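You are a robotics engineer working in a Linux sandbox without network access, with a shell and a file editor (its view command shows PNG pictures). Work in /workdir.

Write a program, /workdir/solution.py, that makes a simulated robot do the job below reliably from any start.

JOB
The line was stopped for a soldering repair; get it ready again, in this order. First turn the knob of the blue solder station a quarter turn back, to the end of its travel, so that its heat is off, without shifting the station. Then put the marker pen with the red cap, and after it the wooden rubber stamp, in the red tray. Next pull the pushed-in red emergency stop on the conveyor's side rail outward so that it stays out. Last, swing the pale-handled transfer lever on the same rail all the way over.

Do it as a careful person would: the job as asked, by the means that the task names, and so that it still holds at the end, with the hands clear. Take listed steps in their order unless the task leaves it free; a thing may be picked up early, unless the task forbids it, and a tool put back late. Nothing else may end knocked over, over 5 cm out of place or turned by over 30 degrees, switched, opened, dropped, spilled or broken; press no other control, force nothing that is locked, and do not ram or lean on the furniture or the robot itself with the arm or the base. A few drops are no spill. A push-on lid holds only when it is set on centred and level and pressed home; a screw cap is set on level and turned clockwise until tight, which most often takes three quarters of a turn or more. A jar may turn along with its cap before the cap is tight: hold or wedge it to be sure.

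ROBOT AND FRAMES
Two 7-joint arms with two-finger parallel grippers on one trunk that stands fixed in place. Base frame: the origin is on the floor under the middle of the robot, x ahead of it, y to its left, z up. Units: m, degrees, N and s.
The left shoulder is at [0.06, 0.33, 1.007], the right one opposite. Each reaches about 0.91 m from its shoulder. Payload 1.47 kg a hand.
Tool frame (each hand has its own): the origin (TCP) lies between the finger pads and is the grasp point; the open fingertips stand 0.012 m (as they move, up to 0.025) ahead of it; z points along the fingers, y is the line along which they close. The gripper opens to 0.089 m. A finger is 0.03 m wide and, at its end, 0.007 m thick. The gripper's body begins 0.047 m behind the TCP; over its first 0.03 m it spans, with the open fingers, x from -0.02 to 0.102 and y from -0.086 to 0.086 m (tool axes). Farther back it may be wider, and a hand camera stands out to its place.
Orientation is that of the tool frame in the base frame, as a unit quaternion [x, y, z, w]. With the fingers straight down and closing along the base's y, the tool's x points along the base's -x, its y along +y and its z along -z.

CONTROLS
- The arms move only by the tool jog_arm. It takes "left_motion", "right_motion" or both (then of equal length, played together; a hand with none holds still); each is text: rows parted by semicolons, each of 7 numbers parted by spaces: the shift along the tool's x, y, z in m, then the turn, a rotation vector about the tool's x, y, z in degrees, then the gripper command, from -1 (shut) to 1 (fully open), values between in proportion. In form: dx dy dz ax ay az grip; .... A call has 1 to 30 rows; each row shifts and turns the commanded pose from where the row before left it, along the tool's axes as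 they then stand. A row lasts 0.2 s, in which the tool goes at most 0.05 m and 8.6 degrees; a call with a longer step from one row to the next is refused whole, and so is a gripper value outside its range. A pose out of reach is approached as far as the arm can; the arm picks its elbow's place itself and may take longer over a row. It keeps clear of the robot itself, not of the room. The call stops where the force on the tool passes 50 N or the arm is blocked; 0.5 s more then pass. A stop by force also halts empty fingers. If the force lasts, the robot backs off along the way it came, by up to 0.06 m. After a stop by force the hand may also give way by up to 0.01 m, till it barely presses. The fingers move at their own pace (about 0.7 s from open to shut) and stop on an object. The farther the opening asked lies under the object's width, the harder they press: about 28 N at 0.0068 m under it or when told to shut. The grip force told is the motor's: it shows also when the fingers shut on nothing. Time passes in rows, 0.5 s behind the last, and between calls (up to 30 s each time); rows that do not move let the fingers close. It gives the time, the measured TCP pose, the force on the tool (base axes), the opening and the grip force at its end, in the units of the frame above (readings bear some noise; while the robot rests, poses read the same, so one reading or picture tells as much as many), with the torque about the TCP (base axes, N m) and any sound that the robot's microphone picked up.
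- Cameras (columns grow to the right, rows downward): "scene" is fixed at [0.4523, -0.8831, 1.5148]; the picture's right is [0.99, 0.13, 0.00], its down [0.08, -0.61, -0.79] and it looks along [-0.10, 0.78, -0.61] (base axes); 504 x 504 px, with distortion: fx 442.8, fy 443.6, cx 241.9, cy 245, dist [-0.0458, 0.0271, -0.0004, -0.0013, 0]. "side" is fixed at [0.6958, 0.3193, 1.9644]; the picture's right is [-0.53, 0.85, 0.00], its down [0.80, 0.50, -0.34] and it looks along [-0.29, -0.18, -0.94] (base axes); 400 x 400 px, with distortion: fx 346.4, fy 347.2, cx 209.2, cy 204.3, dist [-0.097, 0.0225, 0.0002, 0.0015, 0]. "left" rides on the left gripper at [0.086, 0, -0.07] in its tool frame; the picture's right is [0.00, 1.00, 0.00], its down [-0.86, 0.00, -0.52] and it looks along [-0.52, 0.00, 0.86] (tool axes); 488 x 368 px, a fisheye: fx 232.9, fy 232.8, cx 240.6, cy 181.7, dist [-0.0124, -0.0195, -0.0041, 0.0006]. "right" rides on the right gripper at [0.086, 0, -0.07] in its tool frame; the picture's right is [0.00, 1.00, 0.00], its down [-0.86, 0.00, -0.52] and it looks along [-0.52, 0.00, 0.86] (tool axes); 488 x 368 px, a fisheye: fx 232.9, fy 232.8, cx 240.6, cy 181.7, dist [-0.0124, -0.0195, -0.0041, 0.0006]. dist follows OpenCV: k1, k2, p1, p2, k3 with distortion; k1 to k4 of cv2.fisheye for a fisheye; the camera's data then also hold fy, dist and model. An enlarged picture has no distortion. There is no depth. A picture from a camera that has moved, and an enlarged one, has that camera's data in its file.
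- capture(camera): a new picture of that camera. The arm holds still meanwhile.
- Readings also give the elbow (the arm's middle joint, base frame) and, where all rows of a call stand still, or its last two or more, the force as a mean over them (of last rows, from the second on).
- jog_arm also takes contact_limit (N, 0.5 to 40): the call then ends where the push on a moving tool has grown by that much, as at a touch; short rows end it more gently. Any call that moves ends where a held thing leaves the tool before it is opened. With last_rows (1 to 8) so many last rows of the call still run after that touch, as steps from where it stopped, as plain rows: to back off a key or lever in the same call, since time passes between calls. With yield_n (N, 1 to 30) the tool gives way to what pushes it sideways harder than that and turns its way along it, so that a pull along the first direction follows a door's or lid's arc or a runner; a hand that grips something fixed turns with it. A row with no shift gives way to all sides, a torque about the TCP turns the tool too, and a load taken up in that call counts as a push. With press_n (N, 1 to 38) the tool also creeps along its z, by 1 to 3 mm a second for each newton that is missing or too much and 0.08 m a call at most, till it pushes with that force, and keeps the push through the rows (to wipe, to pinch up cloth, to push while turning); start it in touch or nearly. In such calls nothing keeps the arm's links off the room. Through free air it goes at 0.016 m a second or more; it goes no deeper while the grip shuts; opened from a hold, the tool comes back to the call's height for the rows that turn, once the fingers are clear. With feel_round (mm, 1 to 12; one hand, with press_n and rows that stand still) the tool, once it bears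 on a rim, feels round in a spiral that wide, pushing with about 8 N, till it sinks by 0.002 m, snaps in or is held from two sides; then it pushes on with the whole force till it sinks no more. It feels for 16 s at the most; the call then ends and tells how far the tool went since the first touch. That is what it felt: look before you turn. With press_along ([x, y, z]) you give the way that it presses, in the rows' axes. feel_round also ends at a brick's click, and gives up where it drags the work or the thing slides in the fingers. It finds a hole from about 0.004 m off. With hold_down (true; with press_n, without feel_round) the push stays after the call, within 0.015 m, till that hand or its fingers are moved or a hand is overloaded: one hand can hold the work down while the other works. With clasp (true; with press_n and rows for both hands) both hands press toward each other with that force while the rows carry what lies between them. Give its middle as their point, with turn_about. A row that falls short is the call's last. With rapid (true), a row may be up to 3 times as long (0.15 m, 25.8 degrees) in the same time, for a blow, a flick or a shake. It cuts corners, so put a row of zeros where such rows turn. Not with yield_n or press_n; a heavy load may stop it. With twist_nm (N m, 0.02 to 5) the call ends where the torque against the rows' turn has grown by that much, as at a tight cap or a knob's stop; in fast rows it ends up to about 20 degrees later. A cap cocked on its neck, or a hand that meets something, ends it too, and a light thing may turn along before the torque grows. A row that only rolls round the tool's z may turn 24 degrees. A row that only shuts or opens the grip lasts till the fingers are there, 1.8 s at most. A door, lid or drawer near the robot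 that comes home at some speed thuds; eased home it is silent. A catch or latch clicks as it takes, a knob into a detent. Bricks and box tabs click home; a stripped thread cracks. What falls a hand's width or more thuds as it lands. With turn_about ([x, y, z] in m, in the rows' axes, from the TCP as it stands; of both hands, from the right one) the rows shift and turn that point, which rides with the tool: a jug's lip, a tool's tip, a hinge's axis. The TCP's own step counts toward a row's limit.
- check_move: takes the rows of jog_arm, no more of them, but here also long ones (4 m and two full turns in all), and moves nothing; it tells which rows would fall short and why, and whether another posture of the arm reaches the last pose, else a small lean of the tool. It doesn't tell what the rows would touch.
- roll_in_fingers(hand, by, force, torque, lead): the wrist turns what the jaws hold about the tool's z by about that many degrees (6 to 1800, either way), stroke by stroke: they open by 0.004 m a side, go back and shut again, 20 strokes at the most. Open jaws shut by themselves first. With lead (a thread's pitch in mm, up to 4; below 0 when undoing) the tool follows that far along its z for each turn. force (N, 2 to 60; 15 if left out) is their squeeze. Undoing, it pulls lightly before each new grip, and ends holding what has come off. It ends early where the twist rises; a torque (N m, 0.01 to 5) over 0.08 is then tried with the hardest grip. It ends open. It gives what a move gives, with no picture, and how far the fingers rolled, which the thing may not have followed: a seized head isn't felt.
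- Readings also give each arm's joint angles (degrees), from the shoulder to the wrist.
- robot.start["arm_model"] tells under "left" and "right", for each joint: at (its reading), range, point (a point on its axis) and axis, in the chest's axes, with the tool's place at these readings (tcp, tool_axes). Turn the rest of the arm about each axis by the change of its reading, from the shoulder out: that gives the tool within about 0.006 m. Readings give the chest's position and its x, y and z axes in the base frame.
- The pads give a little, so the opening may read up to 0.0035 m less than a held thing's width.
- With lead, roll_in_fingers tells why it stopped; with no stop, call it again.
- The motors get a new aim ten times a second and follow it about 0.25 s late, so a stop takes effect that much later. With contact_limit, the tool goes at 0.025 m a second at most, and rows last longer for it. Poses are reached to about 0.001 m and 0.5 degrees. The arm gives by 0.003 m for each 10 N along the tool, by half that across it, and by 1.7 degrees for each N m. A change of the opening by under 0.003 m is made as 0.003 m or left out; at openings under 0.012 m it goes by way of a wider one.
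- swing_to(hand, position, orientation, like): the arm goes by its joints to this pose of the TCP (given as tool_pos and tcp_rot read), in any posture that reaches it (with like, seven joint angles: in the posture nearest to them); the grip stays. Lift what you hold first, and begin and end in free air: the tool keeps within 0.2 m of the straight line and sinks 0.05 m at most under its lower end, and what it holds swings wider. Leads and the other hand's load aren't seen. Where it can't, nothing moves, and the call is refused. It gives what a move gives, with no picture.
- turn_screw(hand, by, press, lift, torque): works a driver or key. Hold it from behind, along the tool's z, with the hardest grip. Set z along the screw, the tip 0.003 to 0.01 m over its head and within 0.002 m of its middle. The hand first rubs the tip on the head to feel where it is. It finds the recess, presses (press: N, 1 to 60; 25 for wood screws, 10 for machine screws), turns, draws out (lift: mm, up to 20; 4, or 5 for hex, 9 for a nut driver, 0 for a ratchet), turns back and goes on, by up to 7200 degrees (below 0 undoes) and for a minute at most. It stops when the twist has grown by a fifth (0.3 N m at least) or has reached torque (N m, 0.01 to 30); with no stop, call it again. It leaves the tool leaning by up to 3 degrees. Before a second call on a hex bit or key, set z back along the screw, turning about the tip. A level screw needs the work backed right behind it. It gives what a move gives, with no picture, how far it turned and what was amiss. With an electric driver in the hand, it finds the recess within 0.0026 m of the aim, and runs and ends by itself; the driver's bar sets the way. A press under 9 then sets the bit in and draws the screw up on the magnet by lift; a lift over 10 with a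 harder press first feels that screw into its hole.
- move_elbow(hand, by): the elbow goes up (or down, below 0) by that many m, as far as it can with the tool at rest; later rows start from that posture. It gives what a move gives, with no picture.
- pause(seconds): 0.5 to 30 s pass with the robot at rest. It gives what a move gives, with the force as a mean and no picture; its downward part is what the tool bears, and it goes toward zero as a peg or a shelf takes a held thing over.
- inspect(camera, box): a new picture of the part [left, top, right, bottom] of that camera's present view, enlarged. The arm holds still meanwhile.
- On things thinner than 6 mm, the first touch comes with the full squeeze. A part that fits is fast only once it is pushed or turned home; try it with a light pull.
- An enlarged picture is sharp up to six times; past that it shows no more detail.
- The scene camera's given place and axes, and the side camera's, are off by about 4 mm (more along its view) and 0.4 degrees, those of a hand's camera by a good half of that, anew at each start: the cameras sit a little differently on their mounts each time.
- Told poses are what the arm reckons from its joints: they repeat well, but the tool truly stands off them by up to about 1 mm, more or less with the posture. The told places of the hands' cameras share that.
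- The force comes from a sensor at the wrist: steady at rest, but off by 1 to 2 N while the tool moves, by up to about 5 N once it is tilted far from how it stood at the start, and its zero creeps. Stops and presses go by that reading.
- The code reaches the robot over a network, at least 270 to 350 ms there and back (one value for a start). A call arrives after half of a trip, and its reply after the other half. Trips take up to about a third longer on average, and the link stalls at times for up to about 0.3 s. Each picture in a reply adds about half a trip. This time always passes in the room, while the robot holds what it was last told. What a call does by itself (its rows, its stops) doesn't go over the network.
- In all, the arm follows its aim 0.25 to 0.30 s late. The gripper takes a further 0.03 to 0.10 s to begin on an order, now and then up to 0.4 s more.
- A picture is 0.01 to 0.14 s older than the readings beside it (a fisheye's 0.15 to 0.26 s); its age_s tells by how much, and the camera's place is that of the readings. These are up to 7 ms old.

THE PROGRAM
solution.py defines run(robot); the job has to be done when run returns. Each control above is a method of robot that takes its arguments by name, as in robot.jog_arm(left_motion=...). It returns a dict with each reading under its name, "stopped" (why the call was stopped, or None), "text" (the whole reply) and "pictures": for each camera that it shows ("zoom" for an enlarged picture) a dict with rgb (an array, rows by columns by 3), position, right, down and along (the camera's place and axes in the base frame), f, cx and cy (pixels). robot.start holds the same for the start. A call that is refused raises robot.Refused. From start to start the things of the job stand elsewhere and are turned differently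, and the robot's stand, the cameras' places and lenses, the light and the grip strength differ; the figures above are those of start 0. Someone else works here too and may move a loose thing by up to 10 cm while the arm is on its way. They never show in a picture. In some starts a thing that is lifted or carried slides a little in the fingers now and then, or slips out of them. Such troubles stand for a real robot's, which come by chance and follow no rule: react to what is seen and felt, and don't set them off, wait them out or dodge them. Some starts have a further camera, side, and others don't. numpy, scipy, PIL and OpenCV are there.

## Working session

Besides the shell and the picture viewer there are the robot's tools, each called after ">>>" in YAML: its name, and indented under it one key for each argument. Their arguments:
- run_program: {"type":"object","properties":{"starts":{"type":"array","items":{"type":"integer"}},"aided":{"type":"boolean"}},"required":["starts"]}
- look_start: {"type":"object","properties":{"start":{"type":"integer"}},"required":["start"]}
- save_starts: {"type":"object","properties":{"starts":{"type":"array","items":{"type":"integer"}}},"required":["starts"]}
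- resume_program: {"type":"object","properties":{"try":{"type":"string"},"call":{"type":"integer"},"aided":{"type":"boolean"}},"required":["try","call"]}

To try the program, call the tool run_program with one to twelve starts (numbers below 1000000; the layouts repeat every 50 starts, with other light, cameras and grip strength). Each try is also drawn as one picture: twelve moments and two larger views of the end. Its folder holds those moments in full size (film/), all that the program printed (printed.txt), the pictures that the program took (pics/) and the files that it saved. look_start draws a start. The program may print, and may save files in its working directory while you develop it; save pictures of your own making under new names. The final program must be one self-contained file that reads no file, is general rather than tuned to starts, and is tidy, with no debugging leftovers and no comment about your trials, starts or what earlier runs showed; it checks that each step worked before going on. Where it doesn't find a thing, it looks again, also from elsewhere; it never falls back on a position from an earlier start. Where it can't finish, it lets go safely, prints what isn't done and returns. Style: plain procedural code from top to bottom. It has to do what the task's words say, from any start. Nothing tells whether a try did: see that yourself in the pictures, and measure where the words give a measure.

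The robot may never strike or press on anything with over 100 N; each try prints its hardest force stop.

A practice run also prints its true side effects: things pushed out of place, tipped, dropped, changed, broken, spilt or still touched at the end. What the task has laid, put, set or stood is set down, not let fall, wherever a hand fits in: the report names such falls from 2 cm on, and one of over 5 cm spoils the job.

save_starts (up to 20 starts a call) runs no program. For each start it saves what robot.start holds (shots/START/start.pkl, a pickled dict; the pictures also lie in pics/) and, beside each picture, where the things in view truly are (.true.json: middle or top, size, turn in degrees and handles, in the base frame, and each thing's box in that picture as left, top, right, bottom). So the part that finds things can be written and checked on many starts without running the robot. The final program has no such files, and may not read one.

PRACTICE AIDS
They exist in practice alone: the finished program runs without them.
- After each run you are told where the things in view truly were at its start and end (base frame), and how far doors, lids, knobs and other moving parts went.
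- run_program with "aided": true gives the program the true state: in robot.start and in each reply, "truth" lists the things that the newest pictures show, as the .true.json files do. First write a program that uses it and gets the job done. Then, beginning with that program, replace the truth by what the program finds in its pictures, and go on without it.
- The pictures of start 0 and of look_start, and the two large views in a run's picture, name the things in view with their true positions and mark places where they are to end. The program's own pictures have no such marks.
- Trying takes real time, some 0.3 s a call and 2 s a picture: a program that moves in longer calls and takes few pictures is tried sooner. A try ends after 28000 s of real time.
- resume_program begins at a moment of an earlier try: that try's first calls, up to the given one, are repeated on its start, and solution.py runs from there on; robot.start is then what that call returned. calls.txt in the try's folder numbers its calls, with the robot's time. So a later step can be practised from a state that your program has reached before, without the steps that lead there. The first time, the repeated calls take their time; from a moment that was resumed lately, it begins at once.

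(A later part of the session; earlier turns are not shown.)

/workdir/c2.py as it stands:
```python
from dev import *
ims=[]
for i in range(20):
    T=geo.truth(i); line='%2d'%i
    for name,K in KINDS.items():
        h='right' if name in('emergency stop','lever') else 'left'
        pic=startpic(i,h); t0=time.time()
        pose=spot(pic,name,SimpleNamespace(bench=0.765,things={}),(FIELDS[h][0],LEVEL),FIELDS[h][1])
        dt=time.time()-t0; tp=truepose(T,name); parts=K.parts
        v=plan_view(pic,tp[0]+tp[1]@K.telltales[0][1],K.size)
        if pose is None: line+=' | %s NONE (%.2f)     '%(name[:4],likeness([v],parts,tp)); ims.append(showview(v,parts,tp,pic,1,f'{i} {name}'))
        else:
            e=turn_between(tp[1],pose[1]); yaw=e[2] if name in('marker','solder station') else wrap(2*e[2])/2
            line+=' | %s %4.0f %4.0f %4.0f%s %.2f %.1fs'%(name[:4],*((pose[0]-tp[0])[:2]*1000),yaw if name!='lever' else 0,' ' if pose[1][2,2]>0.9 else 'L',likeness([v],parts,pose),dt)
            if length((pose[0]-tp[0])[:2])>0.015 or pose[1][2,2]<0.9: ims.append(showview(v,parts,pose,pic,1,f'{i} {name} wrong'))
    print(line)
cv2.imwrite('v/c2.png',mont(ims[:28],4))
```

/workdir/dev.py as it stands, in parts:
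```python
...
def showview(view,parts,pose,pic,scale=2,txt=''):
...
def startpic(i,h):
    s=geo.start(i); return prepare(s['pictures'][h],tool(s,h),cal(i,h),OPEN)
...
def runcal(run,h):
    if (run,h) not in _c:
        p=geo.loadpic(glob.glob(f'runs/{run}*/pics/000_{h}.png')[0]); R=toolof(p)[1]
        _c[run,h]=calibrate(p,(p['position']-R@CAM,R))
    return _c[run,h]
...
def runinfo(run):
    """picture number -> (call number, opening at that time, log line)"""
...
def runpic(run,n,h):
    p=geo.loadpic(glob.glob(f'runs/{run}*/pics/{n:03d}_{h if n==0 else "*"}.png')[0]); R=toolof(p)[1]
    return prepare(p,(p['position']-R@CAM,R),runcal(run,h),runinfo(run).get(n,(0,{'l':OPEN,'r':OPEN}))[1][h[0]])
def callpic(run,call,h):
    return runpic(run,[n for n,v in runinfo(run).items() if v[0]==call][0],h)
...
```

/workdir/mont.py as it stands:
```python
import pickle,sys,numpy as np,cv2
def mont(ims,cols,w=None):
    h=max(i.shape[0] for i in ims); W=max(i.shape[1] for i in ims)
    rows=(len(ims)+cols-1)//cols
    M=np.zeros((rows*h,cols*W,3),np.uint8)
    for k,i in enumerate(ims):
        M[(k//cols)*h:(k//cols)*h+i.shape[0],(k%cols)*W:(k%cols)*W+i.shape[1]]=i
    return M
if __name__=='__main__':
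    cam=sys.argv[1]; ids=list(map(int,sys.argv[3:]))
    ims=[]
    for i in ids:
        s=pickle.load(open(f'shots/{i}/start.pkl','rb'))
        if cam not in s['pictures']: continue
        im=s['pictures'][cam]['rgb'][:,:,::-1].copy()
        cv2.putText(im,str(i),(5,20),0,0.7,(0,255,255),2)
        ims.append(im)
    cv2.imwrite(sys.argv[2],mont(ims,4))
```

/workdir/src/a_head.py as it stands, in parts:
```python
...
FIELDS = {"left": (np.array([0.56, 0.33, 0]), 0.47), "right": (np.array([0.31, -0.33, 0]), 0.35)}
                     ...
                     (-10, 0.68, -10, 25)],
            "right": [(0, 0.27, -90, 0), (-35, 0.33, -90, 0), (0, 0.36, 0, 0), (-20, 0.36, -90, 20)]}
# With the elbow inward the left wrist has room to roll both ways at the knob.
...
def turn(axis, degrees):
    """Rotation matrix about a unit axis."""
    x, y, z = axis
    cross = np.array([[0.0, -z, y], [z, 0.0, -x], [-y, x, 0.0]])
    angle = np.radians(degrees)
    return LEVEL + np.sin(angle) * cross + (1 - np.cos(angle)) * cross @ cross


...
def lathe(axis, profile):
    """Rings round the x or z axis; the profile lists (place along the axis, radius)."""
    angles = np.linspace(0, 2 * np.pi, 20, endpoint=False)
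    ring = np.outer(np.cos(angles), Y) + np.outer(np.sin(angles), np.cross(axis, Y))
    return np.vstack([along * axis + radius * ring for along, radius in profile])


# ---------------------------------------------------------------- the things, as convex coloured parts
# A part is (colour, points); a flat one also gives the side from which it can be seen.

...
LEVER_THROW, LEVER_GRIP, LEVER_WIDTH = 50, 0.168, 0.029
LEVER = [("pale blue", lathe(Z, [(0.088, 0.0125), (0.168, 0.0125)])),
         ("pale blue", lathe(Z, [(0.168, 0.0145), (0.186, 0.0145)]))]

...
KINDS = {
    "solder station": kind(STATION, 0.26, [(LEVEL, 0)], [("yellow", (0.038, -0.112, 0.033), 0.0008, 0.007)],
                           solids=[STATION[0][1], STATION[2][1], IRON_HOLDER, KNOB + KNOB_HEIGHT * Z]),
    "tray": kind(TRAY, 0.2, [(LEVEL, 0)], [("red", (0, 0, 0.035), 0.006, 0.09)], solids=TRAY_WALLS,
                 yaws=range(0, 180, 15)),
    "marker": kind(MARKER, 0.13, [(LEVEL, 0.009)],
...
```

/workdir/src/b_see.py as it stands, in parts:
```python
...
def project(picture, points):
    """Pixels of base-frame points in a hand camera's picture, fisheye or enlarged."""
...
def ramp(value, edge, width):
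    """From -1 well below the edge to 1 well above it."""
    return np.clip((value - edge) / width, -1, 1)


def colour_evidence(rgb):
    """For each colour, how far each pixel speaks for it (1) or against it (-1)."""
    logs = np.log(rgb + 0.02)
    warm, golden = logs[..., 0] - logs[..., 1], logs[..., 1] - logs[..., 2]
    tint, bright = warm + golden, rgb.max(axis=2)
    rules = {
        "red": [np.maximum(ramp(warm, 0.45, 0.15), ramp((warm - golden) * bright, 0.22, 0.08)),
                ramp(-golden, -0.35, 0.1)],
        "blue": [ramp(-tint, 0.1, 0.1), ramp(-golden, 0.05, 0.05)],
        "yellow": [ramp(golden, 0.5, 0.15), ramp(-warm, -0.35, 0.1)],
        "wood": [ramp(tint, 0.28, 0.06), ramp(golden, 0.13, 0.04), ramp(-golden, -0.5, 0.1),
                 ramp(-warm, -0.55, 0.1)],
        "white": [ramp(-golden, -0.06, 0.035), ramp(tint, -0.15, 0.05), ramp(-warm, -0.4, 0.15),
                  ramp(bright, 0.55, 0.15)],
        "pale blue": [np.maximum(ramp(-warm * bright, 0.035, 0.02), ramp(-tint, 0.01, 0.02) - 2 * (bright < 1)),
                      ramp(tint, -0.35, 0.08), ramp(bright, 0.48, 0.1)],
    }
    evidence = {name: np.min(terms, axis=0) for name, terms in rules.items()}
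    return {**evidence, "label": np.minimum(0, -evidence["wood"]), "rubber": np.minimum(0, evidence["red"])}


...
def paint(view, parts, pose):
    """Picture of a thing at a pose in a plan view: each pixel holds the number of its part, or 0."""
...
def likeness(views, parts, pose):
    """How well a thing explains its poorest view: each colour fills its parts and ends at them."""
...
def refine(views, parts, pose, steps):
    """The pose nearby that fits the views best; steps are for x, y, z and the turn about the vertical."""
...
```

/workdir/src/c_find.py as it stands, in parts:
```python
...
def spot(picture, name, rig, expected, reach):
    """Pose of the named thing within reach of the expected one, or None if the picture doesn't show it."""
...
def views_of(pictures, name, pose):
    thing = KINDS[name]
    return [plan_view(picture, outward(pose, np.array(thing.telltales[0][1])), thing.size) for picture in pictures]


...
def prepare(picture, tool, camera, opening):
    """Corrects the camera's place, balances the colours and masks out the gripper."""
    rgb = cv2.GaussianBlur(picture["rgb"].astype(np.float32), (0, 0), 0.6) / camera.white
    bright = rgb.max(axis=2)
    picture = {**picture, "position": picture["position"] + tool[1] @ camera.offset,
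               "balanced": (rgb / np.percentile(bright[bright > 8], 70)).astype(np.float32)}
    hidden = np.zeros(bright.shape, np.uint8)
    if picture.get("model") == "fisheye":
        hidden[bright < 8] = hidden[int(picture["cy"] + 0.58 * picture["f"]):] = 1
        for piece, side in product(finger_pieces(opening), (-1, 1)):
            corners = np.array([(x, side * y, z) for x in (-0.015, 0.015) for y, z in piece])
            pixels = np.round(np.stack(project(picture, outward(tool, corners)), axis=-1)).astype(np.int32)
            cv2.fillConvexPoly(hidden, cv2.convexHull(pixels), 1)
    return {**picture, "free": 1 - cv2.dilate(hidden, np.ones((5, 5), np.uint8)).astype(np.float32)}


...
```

View /workdir/v/a.png

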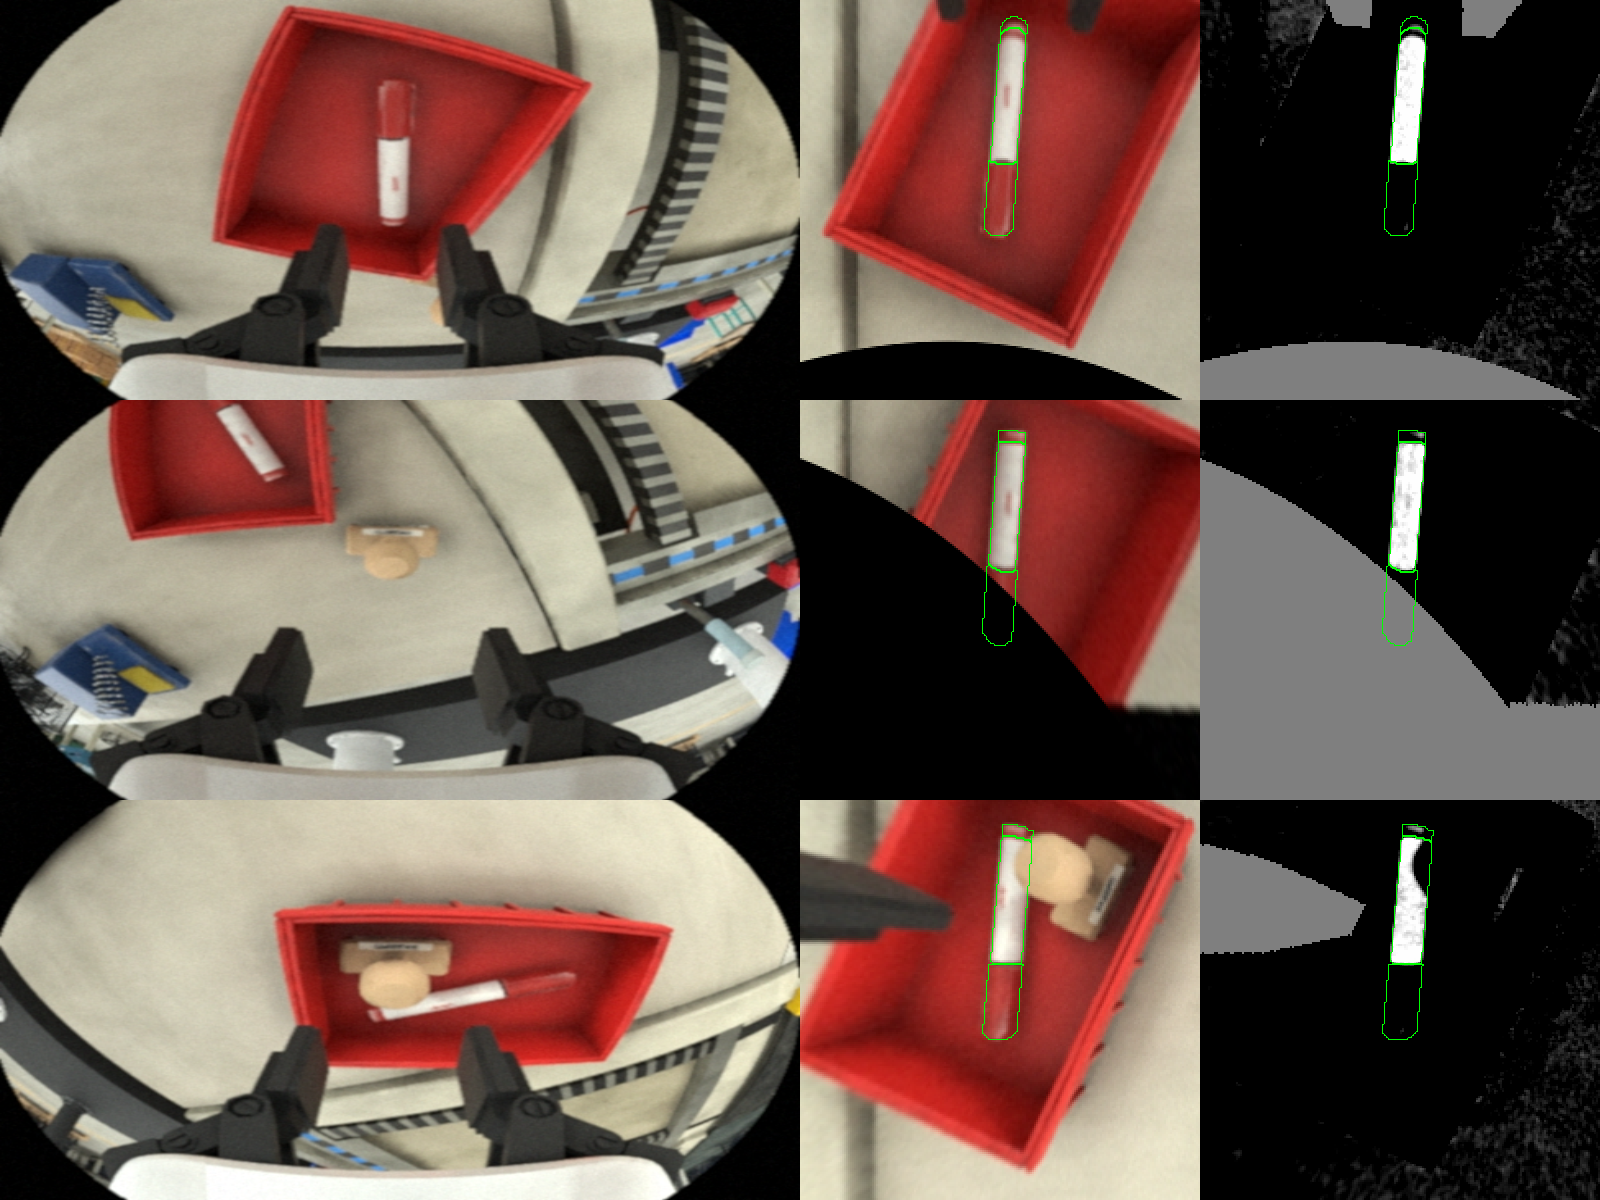

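```bash
cd /workdir && python - <<'E'
import re
def sub(f,a,b):
    s=open(f).read(); assert s.count(a)==1,(f,a,s.count(a)); open(f,'w').write(s.replace(a,b))
sub('src/a_head.py','''            "right": [(0, 0.27, -90, 0), (-35, 0.33, -90, 0), (0, 0.36, 0, 0), (-20, 0.36, -90, 20)]}''',
'''            "right": [(0, 0.29, -90, 10), (22, 0.33, -90, 0), (-35, 0.33, -90, 0), (0, 0.36, 0, 0)]}''')
sub('src/a_head.py','''LEVER = [("pale blue", lathe(Z, [(0.088, 0.0125), (0.168, 0.0125)])),
         ("pale blue", lathe(Z, [(0.168, 0.0145), (0.186, 0.0145)]))]''',
'''LEVER = [("pale blue", lathe(Z, [(0.088, 0.0125), (0.168, 0.0125)])),
         ("glossy pale blue", lathe(Z, [(0.168, 0.0145), (0.186, 0.0145)]))]''')
sub('src/b_see.py','''        "pale blue": [np.maximum(ramp(-warm * bright, 0.035, 0.02), ramp(-tint, 0.01, 0.02) - 2 * (bright < 1)),
                      ramp(tint, -0.35, 0.08), ramp(bright, 0.48, 0.1)],
    }
    evidence = {name: np.min(terms, axis=0) for name, terms in rules.items()}
    return {**evidence, "label": np.minimum(0, -evidence["wood"]), "rubber": np.minimum(0, evidence["red"])}''',
'''        "pale blue": [ramp(-warm * bright, 0.035, 0.02), ramp(tint, -0.35, 0.08), ramp(bright, 0.48, 0.1)],
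        "glare": [ramp(-tint, 0.01, 0.02), ramp(tint, -0.35, 0.08), ramp(bright, 1, 0.02)],
    }
    evidence = {name: np.min(terms, axis=0) for name, terms in rules.items()}
    return {**evidence, "label": np.minimum(0, -evidence["wood"]), "rubber": np.minimum(0, evidence["red"]),
            "glossy pale blue": np.maximum(evidence["pale blue"], evidence["glare"])}''')
E
cat > t3.py <<'E'
from dev import *
import ast
for d in sorted(glob.glob('runs/00[78]*')):
    run=os.path.basename(d)
    txt=open(d+'/printed.txt').read()
    piv=ast.literal_eval(re.search(r'lever=(\[\[.*?\], [-\d.]+\])',txt)[1])[0]; piv=np.array([piv[0],piv[1],0.70])
    info=runinfo(run)
    for n,(call,w) in info.items():
        if not glob.glob(f'{d}/pics/{n:03d}_right.png'): continue
        p=runpic(run,n,'right')
        last=n==max(info) and 'Done: swing' in txt
        pose=(piv,turn(X,-50) if last else LEVEL)
        v=views_of([p],'lever',pose); f=refine(v,LEVER,pose,(0.003,0.003,0,0))
        lab=paint(v[0],LEVER,f); k=v[0].known>0
        sh=[np.mean(v[0].evidence[c][(lab==i)&k]>0) if ((lab==i)&k).any() else -1 for i,c in ((1,'pale blue'),(2,'glossy pale blue'))]
        rig=SimpleNamespace(bench=0.765,things={})
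        s=spot(p,'lever',rig,(FIELDS['right'][0],LEVEL),FIELDS['right'][1])
        print(run,call,'last' if last else '    ','like %.2f shaft %.2f top %.2f'%(likeness(v,LEVER,f),*sh),(f[0]-piv)[:2]*1000,'spot',None if s is None else ((s[0]-piv)[:2]*1000).round(0))
E
python t3.py
```

```text
007_start0 0      like 0.99 shaft 0.99 top 0.99 [0.375 0.   ] spot [ 1. -0.]
007_start0 81      like 0.55 shaft 0.97 top 0.55 [2.625  2.4375] spot [ 4. 30.]
007_start0 83      like 0.00 shaft 0.99 top -1.00 [  3.375 -19.5  ] spot None
007_start0 91      like 0.00 shaft 1.00 top -1.00 [  3.1875 -12.75  ] spot None
007_start0 94      like 0.71 shaft 0.95 top 0.71 [2.25 1.5 ] spot [3. 2.]
007_start0 96      like 0.88 shaft 0.98 top 0.88 [ 2.625  -0.5625] spot [ 3. -1.]
007_start0 103 last like 0.89 shaft 0.99 top 0.89 [ 2.8125 -0.9375] spot [  3. 132.]
007_start4 0      like -1.00 shaft 0.93 top -1.00 [-0.5625 -0.375 ] spot None
007_start4 51      like 0.76 shaft 0.99 top 0.76 [2.0625 0.5625] spot [ 2. -0.]
007_start4 53      like 0.00 shaft 0.99 top -1.00 [ 1.3125 -8.25  ] spot None
007_start4 60      like 0.00 shaft 0.99 top -1.00 [ 1.3125 -8.0625] spot None
007_start4 63      like 0.62 shaft 0.98 top 0.62 [ 1.875 -1.5  ] spot [ 2. -1.]
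007_start4 65      like 0.93 shaft 0.93 top 0.98 [ 0.75   -2.4375] spot [ 1. -2.]
007_start4 68      like 0.93 shaft 0.99 top 0.93 [2.8125 0.375 ] spot [-1.  3.]
007_start4 70      like 0.37 shaft 0.97 top 0.37 [0.375  5.4375] spot None
007_start4 72      like 0.94 shaft 0.94 top 0.96 [ 1.125 -2.625] spot [ 1. -2.]
007_start4 80 last like 0.95 shaft 0.98 top 0.95 [ 1.125  -2.4375] spot [  1. 133.]
007_start6 0      like 0.99 shaft 1.00 top 0.99 [1.6875 1.125 ] spot [2. 0.]
007_start6 51      like 0.68 shaft 0.96 top 0.68 [0.9375 3.75  ] spot [1. 4.]
007_start6 53      like 0.00 shaft 0.99 top -1.00 [  2.25 -13.5 ] spot None
007_start6 61      like 0.00 shaft 0.99 top -1.00 [ 2.0625 -9.9375] spot None
007_start6 64      like 0.61 shaft 0.99 top 0.61 [0.5625 3.375 ] spot [1. 3.]
007_start6 66      like 0.92 shaft 0.96 top 0.92 [ 1.5    -0.5625] spot [ 2. -0.]
007_start6 73 last like 0.95 shaft 0.95 top 0.95 [ 1.6875 -1.125 ] spot [  2. 134.]
008_start1 0      like 0.98 shaft 0.99 top 0.98 [ 0.5625 -1.125 ] spot [ 1. -1.]
008_start1 51      like 0.93 shaft 0.96 top 0.93 [1.875 0.   ] spot [ 2. -0.]
008_start1 53      like 0.00 shaft 0.99 top -1.00 [  2.8125 -27.75  ] spot None
008_start1 60      like 0.00 shaft 0.99 top -1.00 [  1.125  -11.0625] spot None
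008_start1 63      like 0.93 shaft 0.98 top 0.93 [1.875  0.1875] spot [ 1. -0.]
008_start1 65      like 0.93 shaft 0.93 top 0.93 [ 1.875 -1.125] spot [ 2. -1.]
008_start1 72 last like 0.98 shaft 0.98 top 0.98 [ 1.5    -1.6875] spot [  1. 133.]
008_start2 0      like 0.93 shaft 0.93 top 0.96 [0.1875 0.    ] spot [ 0. -0.]
008_start2 51      like 0.68 shaft 0.94 top 0.68 [ 3.75  -0.375] spot [ 3. -0.]
008_start2 53      like 0.00 shaft 0.99 top -1.00 [ 3.1875 -5.625 ] spot None
008_start2 61      like 0.00 shaft 0.98 top -1.00 [  4.3125 -22.3125] spot None
008_start2 64      like 0.76 shaft 0.92 top 0.76 [ 3.9375 -0.5625] spot [ 4. -1.]
008_start2 66      like 0.82 shaft 0.96 top 0.82 [2.4375 0.1875] spot [ 3. -0.]
008_start2 74 last like 0.94 shaft 0.96 top 0.94 [ 2.625  -0.5625] spot None
008_start3 0      like 0.90 shaft 0.98 top 0.90 [-0.75   1.125] spot [-0.  2.]
008_start3 51      like 0.75 shaft 0.96 top 0.75 [0.375 1.125] spot [1. 0.]
008_start3 53      like 0.00 shaft 1.00 top -1.00 [ 0.5625 -1.3125] spot None
008_start3 60      like 0.00 shaft 0.99 top -1.00 [ 0.5625 -1.3125] spot None
008_start3 63      like 0.69 shaft 0.94 top 0.69 [0.   0.75] spot [0. 0.]
008_start3 65      like 0.82 shaft 0.91 top 0.82 [ 0.1875 -0.1875] spot [ 0. -0.]
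008_start3 72 last like 0.92 shaft 0.98 top 0.92 [-0.1875  0.    ] spot [ -0. 134.]
008_start5 0      like -1.00 shaft -1.00 top -1.00 [0. 0.] spot None
008_start5 51      like 0.77 shaft 0.92 top 0.77 [ 1.3125 -0.9375] spot [ 1. -1.]
008_start5 53      like 0.00 shaft 0.96 top -1.00 [  2.625 -31.5  ] spot None
008_start5 61      like 0.00 shaft 0.99 top -1.00 [  1.5    -11.8125] spot None
008_start5 64      like -1.00 shaft 0.96 top -1.00 [ 0.75   -1.3125] spot None
008_start7 0      like 0.99 shaft 0.99 top 1.00 [0.375  1.3125] spot [0. 1.]
008_start7 51      like 0.83 shaft 0.97 top 0.83 [1.3125 0.75  ] spot [2. 0.]
008_start7 53      like 0.00 shaft 0.99 top -1.00 [ 2.25 -2.25] spot None
008_start7 61      like 0.00 shaft 0.98 top -1.00 [  3.     -14.8125] spot None
008_start7 64      like 0.81 shaft 0.97 top 0.81 [1.5    0.9375] spot [1. 2.]
008_start7 66      like 0.95 shaft 0.96 top 0.95 [ 1.125  -0.1875] spot [393.  94.]
008_start7 73 last like 0.95 shaft 0.97 top 0.95 [ 1.3125 -1.125 ] spot [  1. 133.]
008_start8 0      like -1.00 shaft 0.98 top -1.00 [ 0.75 -1.5 ] spot None
008_start8 51      like 0.70 shaft 0.97 top 0.70 [-0.5625 -1.6875] spot [ 1. -3.]
008_start8 53      like 0.00 shaft 0.99 top -1.00 [ 0.5625 -7.3125] spot None
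008_start8 60      like 0.00 shaft 0.99 top -1.00 [  0.5625 -10.5   ] spot None
008_start8 63      like 0.68 shaft 0.97 top 0.68 [-0.75  -1.125] spot [-0. -2.]
008_start8 65      like 0.84 shaft 0.95 top 0.84 [ 0.75 -3.  ] spot [ 1. -3.]
008_start8 72 last like 0.91 shaft 0.94 top 0.91 [ 0.75  -2.625] spot [ -0. 133.]
```

```bash
cd /workdir && cat > t4.py <<'E'
from dev import *
ims=[]
for run,call,piv in (('007_start4',70,(0.238,-0.16,0.7)),('007_start0',81,(0.338,-0.21,0.7)),('008_start8',63,(0.238,-0.26,0.7)),('008_start7',66,(0.631,-0.166,0.7))):
    p=callpic(run,call,'right')
    pose=(np.array(piv),LEVEL)
    v=views_of([p],'lever',pose)
    ims.append(cv2.resize(p['rgb'][:,:,::-1],None,fx=800/488*.66,fy=400/368))
    ims.append(showview(v[0],LEVER,pose,p,txt='%.2f'%likeness(v,LEVER,pose)))
    c,r=project(p,pose[0]+0.186*Z); print(p['balanced'][int(r)-1:int(r)+2,int(c)-1:int(c)+2].mean(axis=(0,1)),p['rgb'][int(r),int(c)],runcal(run,'right').white)
cv2.imwrite('v/a.png',np.vstack([np.hstack(ims[i:i+2]) for i in range(0,8,2)]))
E
python t4.py
```

```text
[1.372  1.4203 1.4411] [232 236 218] [1.     0.982  0.8982]
[1.7031 1.7361 1.7816] [220 217 211] [1.     0.9701 0.9162]
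[1.1902 1.2394 1.2381] [188 195 188] [1.     0.9942 0.9595]
[1.5023 1.5896 1.5865] [254 253 236] [1.     0.9439 0.8776]
```

View /workdir/v/a.png

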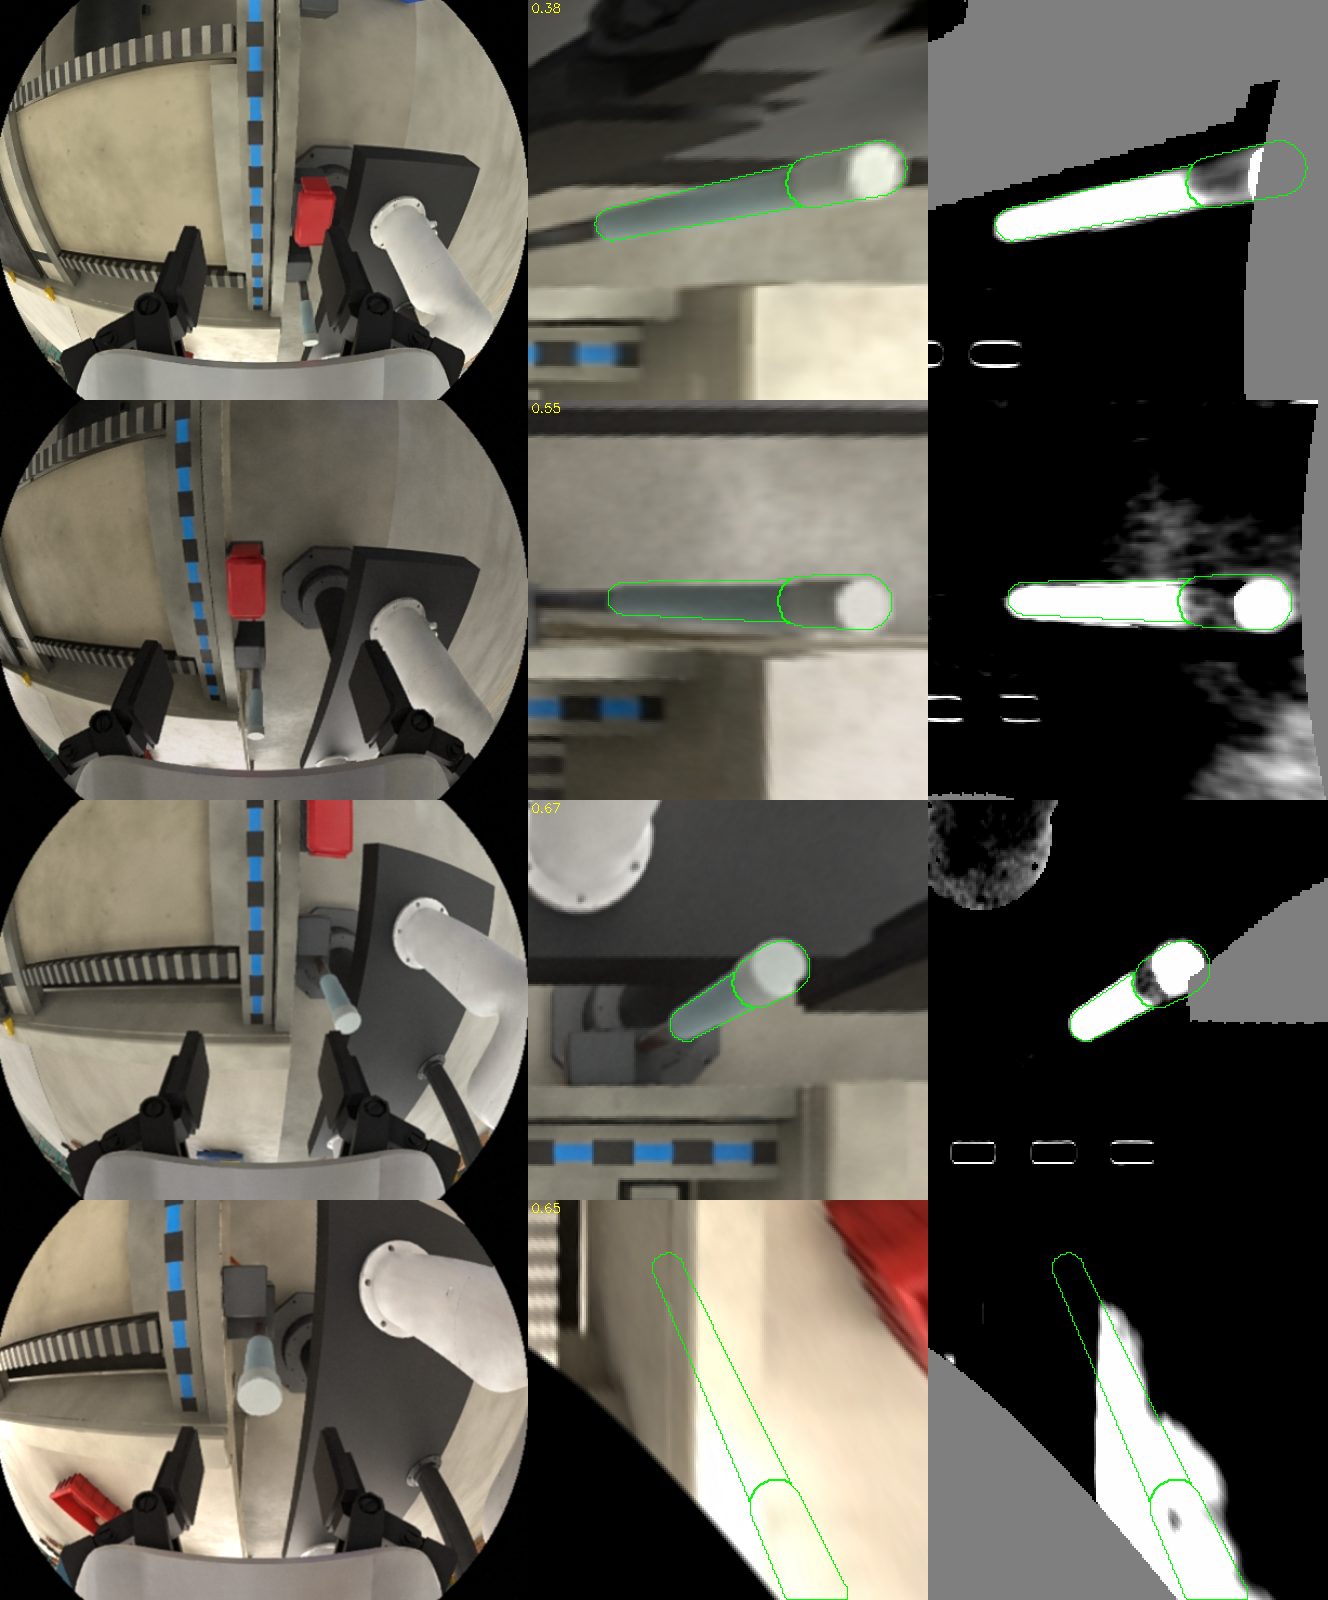

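```bash
cd /workdir && cat > ed.py <<'E'
def sub(f,a,b):
    s=open(f).read(); assert s.count(a)==1,(f,a,s.count(a)); open(f,'w').write(s.replace(a,b))
E
python - <<'E'
from ed import sub
sub('src/a_head.py','''         ("glossy pale blue", lathe(Z, [(0.168, 0.0145), (0.186, 0.0145)]))]''',
'''         ("grey", lathe(Z, [(0.168, 0.0145), (0.186, 0.0145)]), Z),
         ("glossy", lathe(Z, [(0.186, 0.014)]))]''')
sub('src/a_head.py','''# A part is (colour, points); a flat one also gives the side from which it can be seen.''',
'''# A part is (colour, points); one that need not show also gives the side from which it can be seen.''')
sub('src/b_see.py','''            "glossy pale blue": np.maximum(evidence["pale blue"], evidence["glare"])}''',
'''            "glossy": np.maximum(evidence["pale blue"], evidence["glare"]), "grey": np.maximum(0, evidence["pale blue"])}''')
sub('src/c_find.py','''    rgb = cv2.GaussianBlur(picture["rgb"].astype(np.float32), (0, 0), 0.6) / camera.white
''','''    rgb = np.minimum(cv2.GaussianBlur(picture["rgb"].astype(np.float32), (0, 0), 0.6) / camera.white, 255)
''')
E
sed -i "s/(2,'glossy pale blue')/(3,'glossy')/" t3.py; python t3.py | grep -v "top -1"; python c2.py
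```

```text
007_start0 0      like 0.99 shaft 0.99 top 1.00 [0.375 0.   ] spot [ 1. -0.]
007_start0 81      like 0.97 shaft 0.97 top 0.98 [ 2.625 -0.75 ] spot [ 3. -1.]
007_start0 94      like 0.94 shaft 0.94 top 0.98 [2.4375 0.1875] spot [ 3. -0.]
007_start0 96      like 0.99 shaft 0.99 top 0.99 [ 2.625 -0.375] spot [ 3. -0.]
007_start0 103 last like 0.99 shaft 0.99 top 1.00 [ 3.    -1.125] spot [  3. 131.]
007_start4 51      like 0.00 shaft 0.98 top 1.00 [ 2.8125 -3.    ] spot None
007_start4 63      like 0.00 shaft 0.98 top 1.00 [ 2.25   -2.4375] spot [ 3. -7.]
007_start4 65      like 0.98 shaft 0.98 top 0.99 [ 1.125 -1.875] spot [ 1. -2.]
007_start4 68      like 0.99 shaft 0.99 top 1.00 [2.8125 0.375 ] spot [-8.  8.]
007_start4 70      like 0.00 shaft 0.98 top 1.00 [ 1.5    -2.0625] spot None
007_start4 72      like 0.96 shaft 0.96 top 0.98 [ 0.9375 -1.6875] spot [ 1. -2.]
007_start4 80 last like 0.98 shaft 0.98 top 0.99 [ 0.9375 -2.4375] spot [  2. 131.]
007_start6 0      like 1.00 shaft 1.00 top 1.00 [1.5    0.5625] spot [2. 0.]
007_start6 51      like 0.95 shaft 0.95 top 0.99 [0.75   2.4375] spot [1. 2.]
007_start6 64      like 0.98 shaft 0.98 top 0.99 [1.5  2.25] spot [2. 3.]
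007_start6 66      like 0.96 shaft 0.96 top 1.00 [ 1.5   -0.375] spot [2. 0.]
007_start6 73 last like 0.96 shaft 0.96 top 0.99 [ 1.875  -0.9375] spot [  3. 133.]
008_start1 0      like 0.99 shaft 0.99 top 1.00 [ 0.9375 -1.125 ] spot [ 1. -1.]
008_start1 51      like 0.96 shaft 0.96 top 0.99 [ 1.875  -0.1875] spot [ 2. -0.]
008_start1 63      like 0.97 shaft 0.97 top 0.99 [1.6875 0.    ] spot [ 1. -0.]
008_start1 65      like 0.94 shaft 0.94 top 1.00 [ 2.0625 -0.5625] spot [ 2. -1.]
008_start1 72 last like 0.98 shaft 0.98 top 1.00 [ 1.5    -1.3125] spot [  1. 132.]
008_start2 0      like 0.90 shaft 0.90 top 0.99 [0.375  0.1875] spot [0. 0.]
008_start2 51      like 0.94 shaft 0.94 top 0.97 [ 3.375 -0.375] spot [4. 0.]
008_start2 64      like 0.92 shaft 0.92 top 0.95 [ 3.5625 -0.5625] spot [3. 0.]
008_start2 66      like 0.96 shaft 0.96 top 0.99 [2.625 0.   ] spot [ 3. -0.]
008_start2 74 last like 0.17 shaft 0.95 top 0.17 [ 3.  -1.5] spot None
008_start3 0      like 0.94 shaft 0.98 top 0.94 [0.  1.5] spot [-0.  1.]
008_start3 51      like 0.94 shaft 0.94 top 0.95 [ 0.75   -0.1875] spot [1. 0.]
008_start3 63      like 0.93 shaft 0.95 top 0.93 [0.1875 0.9375] spot [0. 1.]
008_start3 65      like 0.91 shaft 0.91 top 0.99 [ 0.1875 -0.1875] spot [ 0. -0.]
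008_start3 72 last like 0.95 shaft 0.95 top 1.00 [-0.1875 -1.125 ] spot [  1. 134.]
008_start5 51      like 0.92 shaft 0.92 top 0.98 [ 1.3125 -1.125 ] spot [ 2. -1.]
008_start7 0      like 0.99 shaft 0.99 top 1.00 [0.375  1.3125] spot [0. 1.]
008_start7 51      like 0.97 shaft 0.98 top 0.97 [1.3125 0.9375] spot [2. 0.]
008_start7 64      like 0.98 shaft 0.98 top 0.99 [1.3125 1.125 ] spot [1. 1.]
008_start7 66      like 0.96 shaft 0.96 top 1.00 [ 1.3125 -0.1875] spot [1. 0.]
008_start7 73 last like 0.27 shaft 0.98 top 0.27 [ 1.3125 -0.75  ] spot None
008_start8 51      like 0.94 shaft 0.94 top 0.97 [ 0.375 -3.   ] spot [ 0. -3.]
008_start8 63      like 0.96 shaft 0.98 top 0.96 [-0.375 -1.875] spot [-0. -2.]
008_start8 65      like 0.95 shaft 0.95 top 0.99 [ 0.375 -3.375] spot [ 1. -3.]
008_start8 72 last like 0.93 shaft 0.93 top 1.00 [ 0.9375 -3.1875] spot [  1. 133.]
 0 | sold   -0    1    0  0.84 0.0s | tray   -2    0    0  0.99 0.0s | mark   -2   -1    1  0.69 0.2s | stam   -3   -0    2  0.94 0.6s | emer    1   -3   -0  0.99 0.0s | leve    1   -1    0  1.00 0.0s
 1 | sold    2    4    0  0.85 0.0s | tray   -2    0   -1  0.98 0.0s | mark   -1    1   -0  0.88 0.2s | stam   -1   -1   -4  0.83 1.2s | emer    1    0    0  0.99 0.1s | leve    0   -0    0  0.99 0.0s
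 2 | sold    0   -2    0  0.86 0.0s | tray    1   -2    0  0.99 0.0s | mark   -1   -2   -0  0.92 0.3s | stam   -1   -2   -2  0.91 0.6s | emer   -1   -3    0  0.99 0.0s | leve   -0    0    0  0.89 0.0s
 3 | sold    1   -2    0  0.83 0.0s | tray    1   -1    1  0.99 0.0s | mark    0   -3    0  0.91 0.2s | stam   -3   -3    1  0.91 0.6s | emer   -0    0    0  0.99 0.0s | leve    0    1    0  0.95 0.0s
 4 | sold    2    0    0  0.87 0.0s | tray    3   -3    0  0.99 0.0s | mark   -0   -1   -0  0.92 0.2s | stam    2   -1   10  0.88 0.6s | emer   -1   -2    0  0.99 0.0s | leve NONE (-1.00)     
 5 | sold   -0    3    0  0.87 0.1s | tray   -1    0    0  0.99 0.0s | mark    1    1   -1  0.89 0.2s | stam   -2    2    2  0.93 0.6s | emer   -1   -2   -2  0.98 0.0s | leve NONE (-1.00)     
 6 | sold   -0    0    0  0.83 0.1s | tray   -2   -1    0  0.99 0.0s | mark   -1   -1   -0  0.89 0.3s | stam   -2   -0    9  0.89 0.6s | emer    2    1    0  0.99 0.0s | leve    1    0    0  0.99 0.0s
 7 | sold    3    0   -0  0.84 0.1s | tray    3   -2    0  0.99 0.0s | mark    1    1   -1  0.87 0.2s | stam   -1   -1   -2  0.91 0.6s | emer   -1    2    0  0.99 0.1s | leve    0    1    0  0.99 0.1s
 8 | sold    1    2    0  0.84 0.0s | tray NONE (-1.00)      | mark   -1   -1    0  0.91 0.2s | stam   -1   -1   -6  0.82 0.6s | emer    1    0   -2  0.99 0.0s | leve NONE (-1.00)     
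 9 | sold    1   -1    0  0.86 0.0s | tray   -1   -2    0  0.98 0.0s | mark   -0   -1   -1  0.89 0.2s | stam   -3   -2    0  0.95 0.6s | emer   -1   -2    0  1.00 0.0s | leve   -1   -0    0  0.95 0.0s
10 | sold   -1    3    0  0.84 0.0s | tray   -1   -0   -0  0.99 0.0s | mark   -2   -1    1  0.92 0.2s | stam   -5    1   -9  0.84 0.7s | emer   -2   -2    0  1.00 0.0s | leve   -2   -1    0  0.91 0.0s
11 | sold    2   -1    0  0.84 0.0s | tray    2   -2    0  0.99 0.0s | mark    1   -1    0  0.90 0.3s | stam   -1   -1   -0  0.92 1.8s | emer    0    1    0  0.99 0.0s | leve   -0    1    0  0.99 0.0s
12 | sold    0    2   -1  0.86 0.0s | tray   -4   -1    0  0.97 0.0s | mark   -2   -1   -1  0.93 0.2s | stam   -5    1    1  0.90 0.6s | emer   -2   -3    0  1.00 0.0s | leve NONE (-1.00)     
13 | sold   -2    1    0  0.59 0.0s | tray   -2    3    0  0.99 0.0s | mark   -1    3   -0  0.93 0.1s | stam   -2    2    2  0.92 0.6s | emer    1    2    1  0.98 0.0s | leve NONE (-1.00)     
14 | sold    0   -2    0  0.84 0.0s | tray   -1   -1    0  0.97 0.0s | mark   -1   -2   -1  0.92 0.3s | stam   -3   -0   -2  0.84 1.2s | emer   -0   -1    0  1.00 0.1s | leve   -0   -1    0  1.00 0.0s
15 | sold   -0    2    0  0.83 0.0s | tray   -0    1   -0  0.96 0.0s | mark    0    1   -0  0.91 0.2s | stam    0    1    5  0.84 1.2s | emer    1   -2    1  0.99 0.0s | leve   -1   -1    0  0.99 0.1s
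16 | sold    1    4    0  0.85 0.0s | tray   -2    1    0  0.99 0.0s | mark   -3    3   -1  0.90 0.2s | stam   -6   -1    0  0.88 0.6s | emer   -2    0    0  0.99 0.0s | leve   -1    1    0  0.98 0.0s
17 | sold    3    4    0  0.84 0.0s | tray    3    1   -1  0.99 0.0s | mark    1    1   -1  0.85 0.2s | stam   -1    1    0  0.95 1.2s | emer   -1   -3    0  0.99 0.0s | leve   -1   -0    0  0.99 0.0s
18 | sold    0   -0    0  0.87 0.0s | tray    1   -1   -0  0.99 0.0s | mark   -2   -1    0  0.94 0.2s | stam   -3   -2    2  0.93 0.6s | emer    0    2    0  0.91 0.0s | leve NONE (-1.00)     
19 | sold   -1   -3    0  0.83 0.0s | tray   -5   -4    0  0.98 0.0s | mark   -3   -3    0  0.89 0.2s | stam   -4   -5   -7  0.86 0.5s | emer   -2   -0    0  0.99 0.0s | leve   -1    0    0  0.99 0.0s
```

```bash
cd /workdir && python - <<'E'
from ed import sub
sub('src/a_head.py','''("glossy", lathe(Z, [(0.186, 0.014)]))]''','''("glossy", lathe(Z, [(0.186, 0.014)]), Z)]''')
E
python t3.py | awk '{print}' | cut -c1-110 | grep -E "last|top -1|start4"; cat > t5.py <<'E'
from dev import *
ims=[]
for i,name in ((13,'solder station'),(0,'marker'),(8,'stamp'),(12,'solder station')):
    p=startpic(i,'left'); rig=SimpleNamespace(bench=0.765,things={})
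    s=spot(p,name,rig,(FIELDS['left'][0],LEVEL),FIELDS['left'][1])
    v=views_of([p],name,s)
    ims.append(np.hstack([cv2.resize(p['rgb'][:,:,::-1],None,fx=400/368,fy=400/368),showview(v[0],KINDS[name].parts,s,p,txt='%.2f'%likeness(v,KINDS[name].parts,s))]))
cv2.imwrite('v/a.png',np.vstack(ims))
E
python t5.py
```

```text
007_start0 83      like 0.92 shaft 0.99 top -1.00 [  3.375 -19.5  ] spot [  3. -21.]
007_start0 91      like 0.93 shaft 1.00 top -1.00 [  3.1875 -12.75  ] spot [  3. -19.]
007_start0 103 last like 0.99 shaft 0.99 top 1.00 [ 3.    -1.125] spot [  3. 131.]
007_start4 0      like -1.00 shaft 0.93 top -1.00 [-0.5625 -0.375 ] spot None
007_start4 51      like 0.98 shaft 0.98 top 1.00 [ 2.8125 -3.    ] spot [ 3. -3.]
007_start4 53      like 0.97 shaft 0.99 top -1.00 [ 1.3125 -8.25  ] spot [  2. -16.]
007_start4 60      like 0.96 shaft 0.99 top -1.00 [ 1.3125 -8.0625] spot [  2. -11.]
007_start4 63      like 0.98 shaft 0.98 top 1.00 [ 2.25   -2.4375] spot [ 3. -7.]
007_start4 65      like 0.98 shaft 0.98 top 0.99 [ 1.125 -1.875] spot [ 1. -2.]
007_start4 68      like 0.99 shaft 0.99 top 1.00 [2.8125 0.375 ] spot [-8.  8.]
007_start4 70      like 0.98 shaft 0.98 top 1.00 [ 1.5    -2.0625] spot [ 2. -4.]
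007_start4 72      like 0.96 shaft 0.96 top 0.98 [ 0.9375 -1.6875] spot [ 1. -2.]
007_start4 80 last like 0.98 shaft 0.98 top 0.99 [ 0.9375 -2.4375] spot [  2. 131.]
007_start6 53      like 0.99 shaft 0.99 top -1.00 [  2.25 -13.5 ] spot None
007_start6 61      like 0.98 shaft 0.99 top -1.00 [ 2.0625 -9.9375] spot [146. 173.]
007_start6 73 last like 0.96 shaft 0.96 top 0.99 [ 1.875  -0.9375] spot [  3. 133.]
008_start1 53      like 0.85 shaft 0.99 top -1.00 [  2.8125 -27.75  ] spot None
008_start1 60      like 0.90 shaft 0.99 top -1.00 [  1.125  -11.0625] spot None
008_start1 72 last like 0.98 shaft 0.98 top 1.00 [ 1.5    -1.3125] spot [  1. 132.]
008_start2 53      like 0.93 shaft 0.99 top -1.00 [ 3.1875 -5.625 ] spot None
008_start2 61      like 0.95 shaft 0.98 top -1.00 [  4.3125 -22.3125] spot None
008_start2 74 last like 0.95 shaft 0.95 top 0.17 [ 3.  -1.5] spot None
008_start3 53      like 0.97 shaft 1.00 top -1.00 [ 0.5625 -1.3125] spot [  1. -14.]
008_start3 60      like 0.97 shaft 0.99 top -1.00 [ 0.5625 -1.3125] spot [  2. -18.]
008_start3 72 last like 0.95 shaft 0.95 top 1.00 [-0.1875 -1.125 ] spot [  1. 134.]
008_start5 0      like -1.00 shaft -1.00 top -1.00 [0. 0.] spot None
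008_start5 53      like 0.96 shaft 0.96 top -1.00 [  2.625 -31.5  ] spot None
008_start5 61      like 0.96 shaft 0.99 top -1.00 [  1.5    -11.8125] spot None
008_start5 64      like -1.00 shaft 0.96 top -1.00 [ 0.75   -1.3125] spot None
008_start7 53      like 0.76 shaft 0.99 top -1.00 [ 2.25 -2.25] spot [ 2. -7.]
008_start7 61      like 0.85 shaft 0.98 top -1.00 [  3.     -14.8125] spot [200. 270.]
008_start7 73 last like 0.98 shaft 0.98 top 0.27 [ 1.3125 -0.75  ] spot None
008_start8 0      like -1.00 shaft 0.98 top -1.00 [ 0.75 -1.5 ] spot None
008_start8 53      like 0.99 shaft 0.99 top -1.00 [ 0.5625 -7.3125] spot [-65. 223.]
008_start8 60      like 0.99 shaft 0.99 top -1.00 [  0.5625 -10.5   ] spot None
008_start8 72 last like 0.93 shaft 0.93 top 1.00 [ 0.9375 -3.1875] spot [  1. 133.]
```

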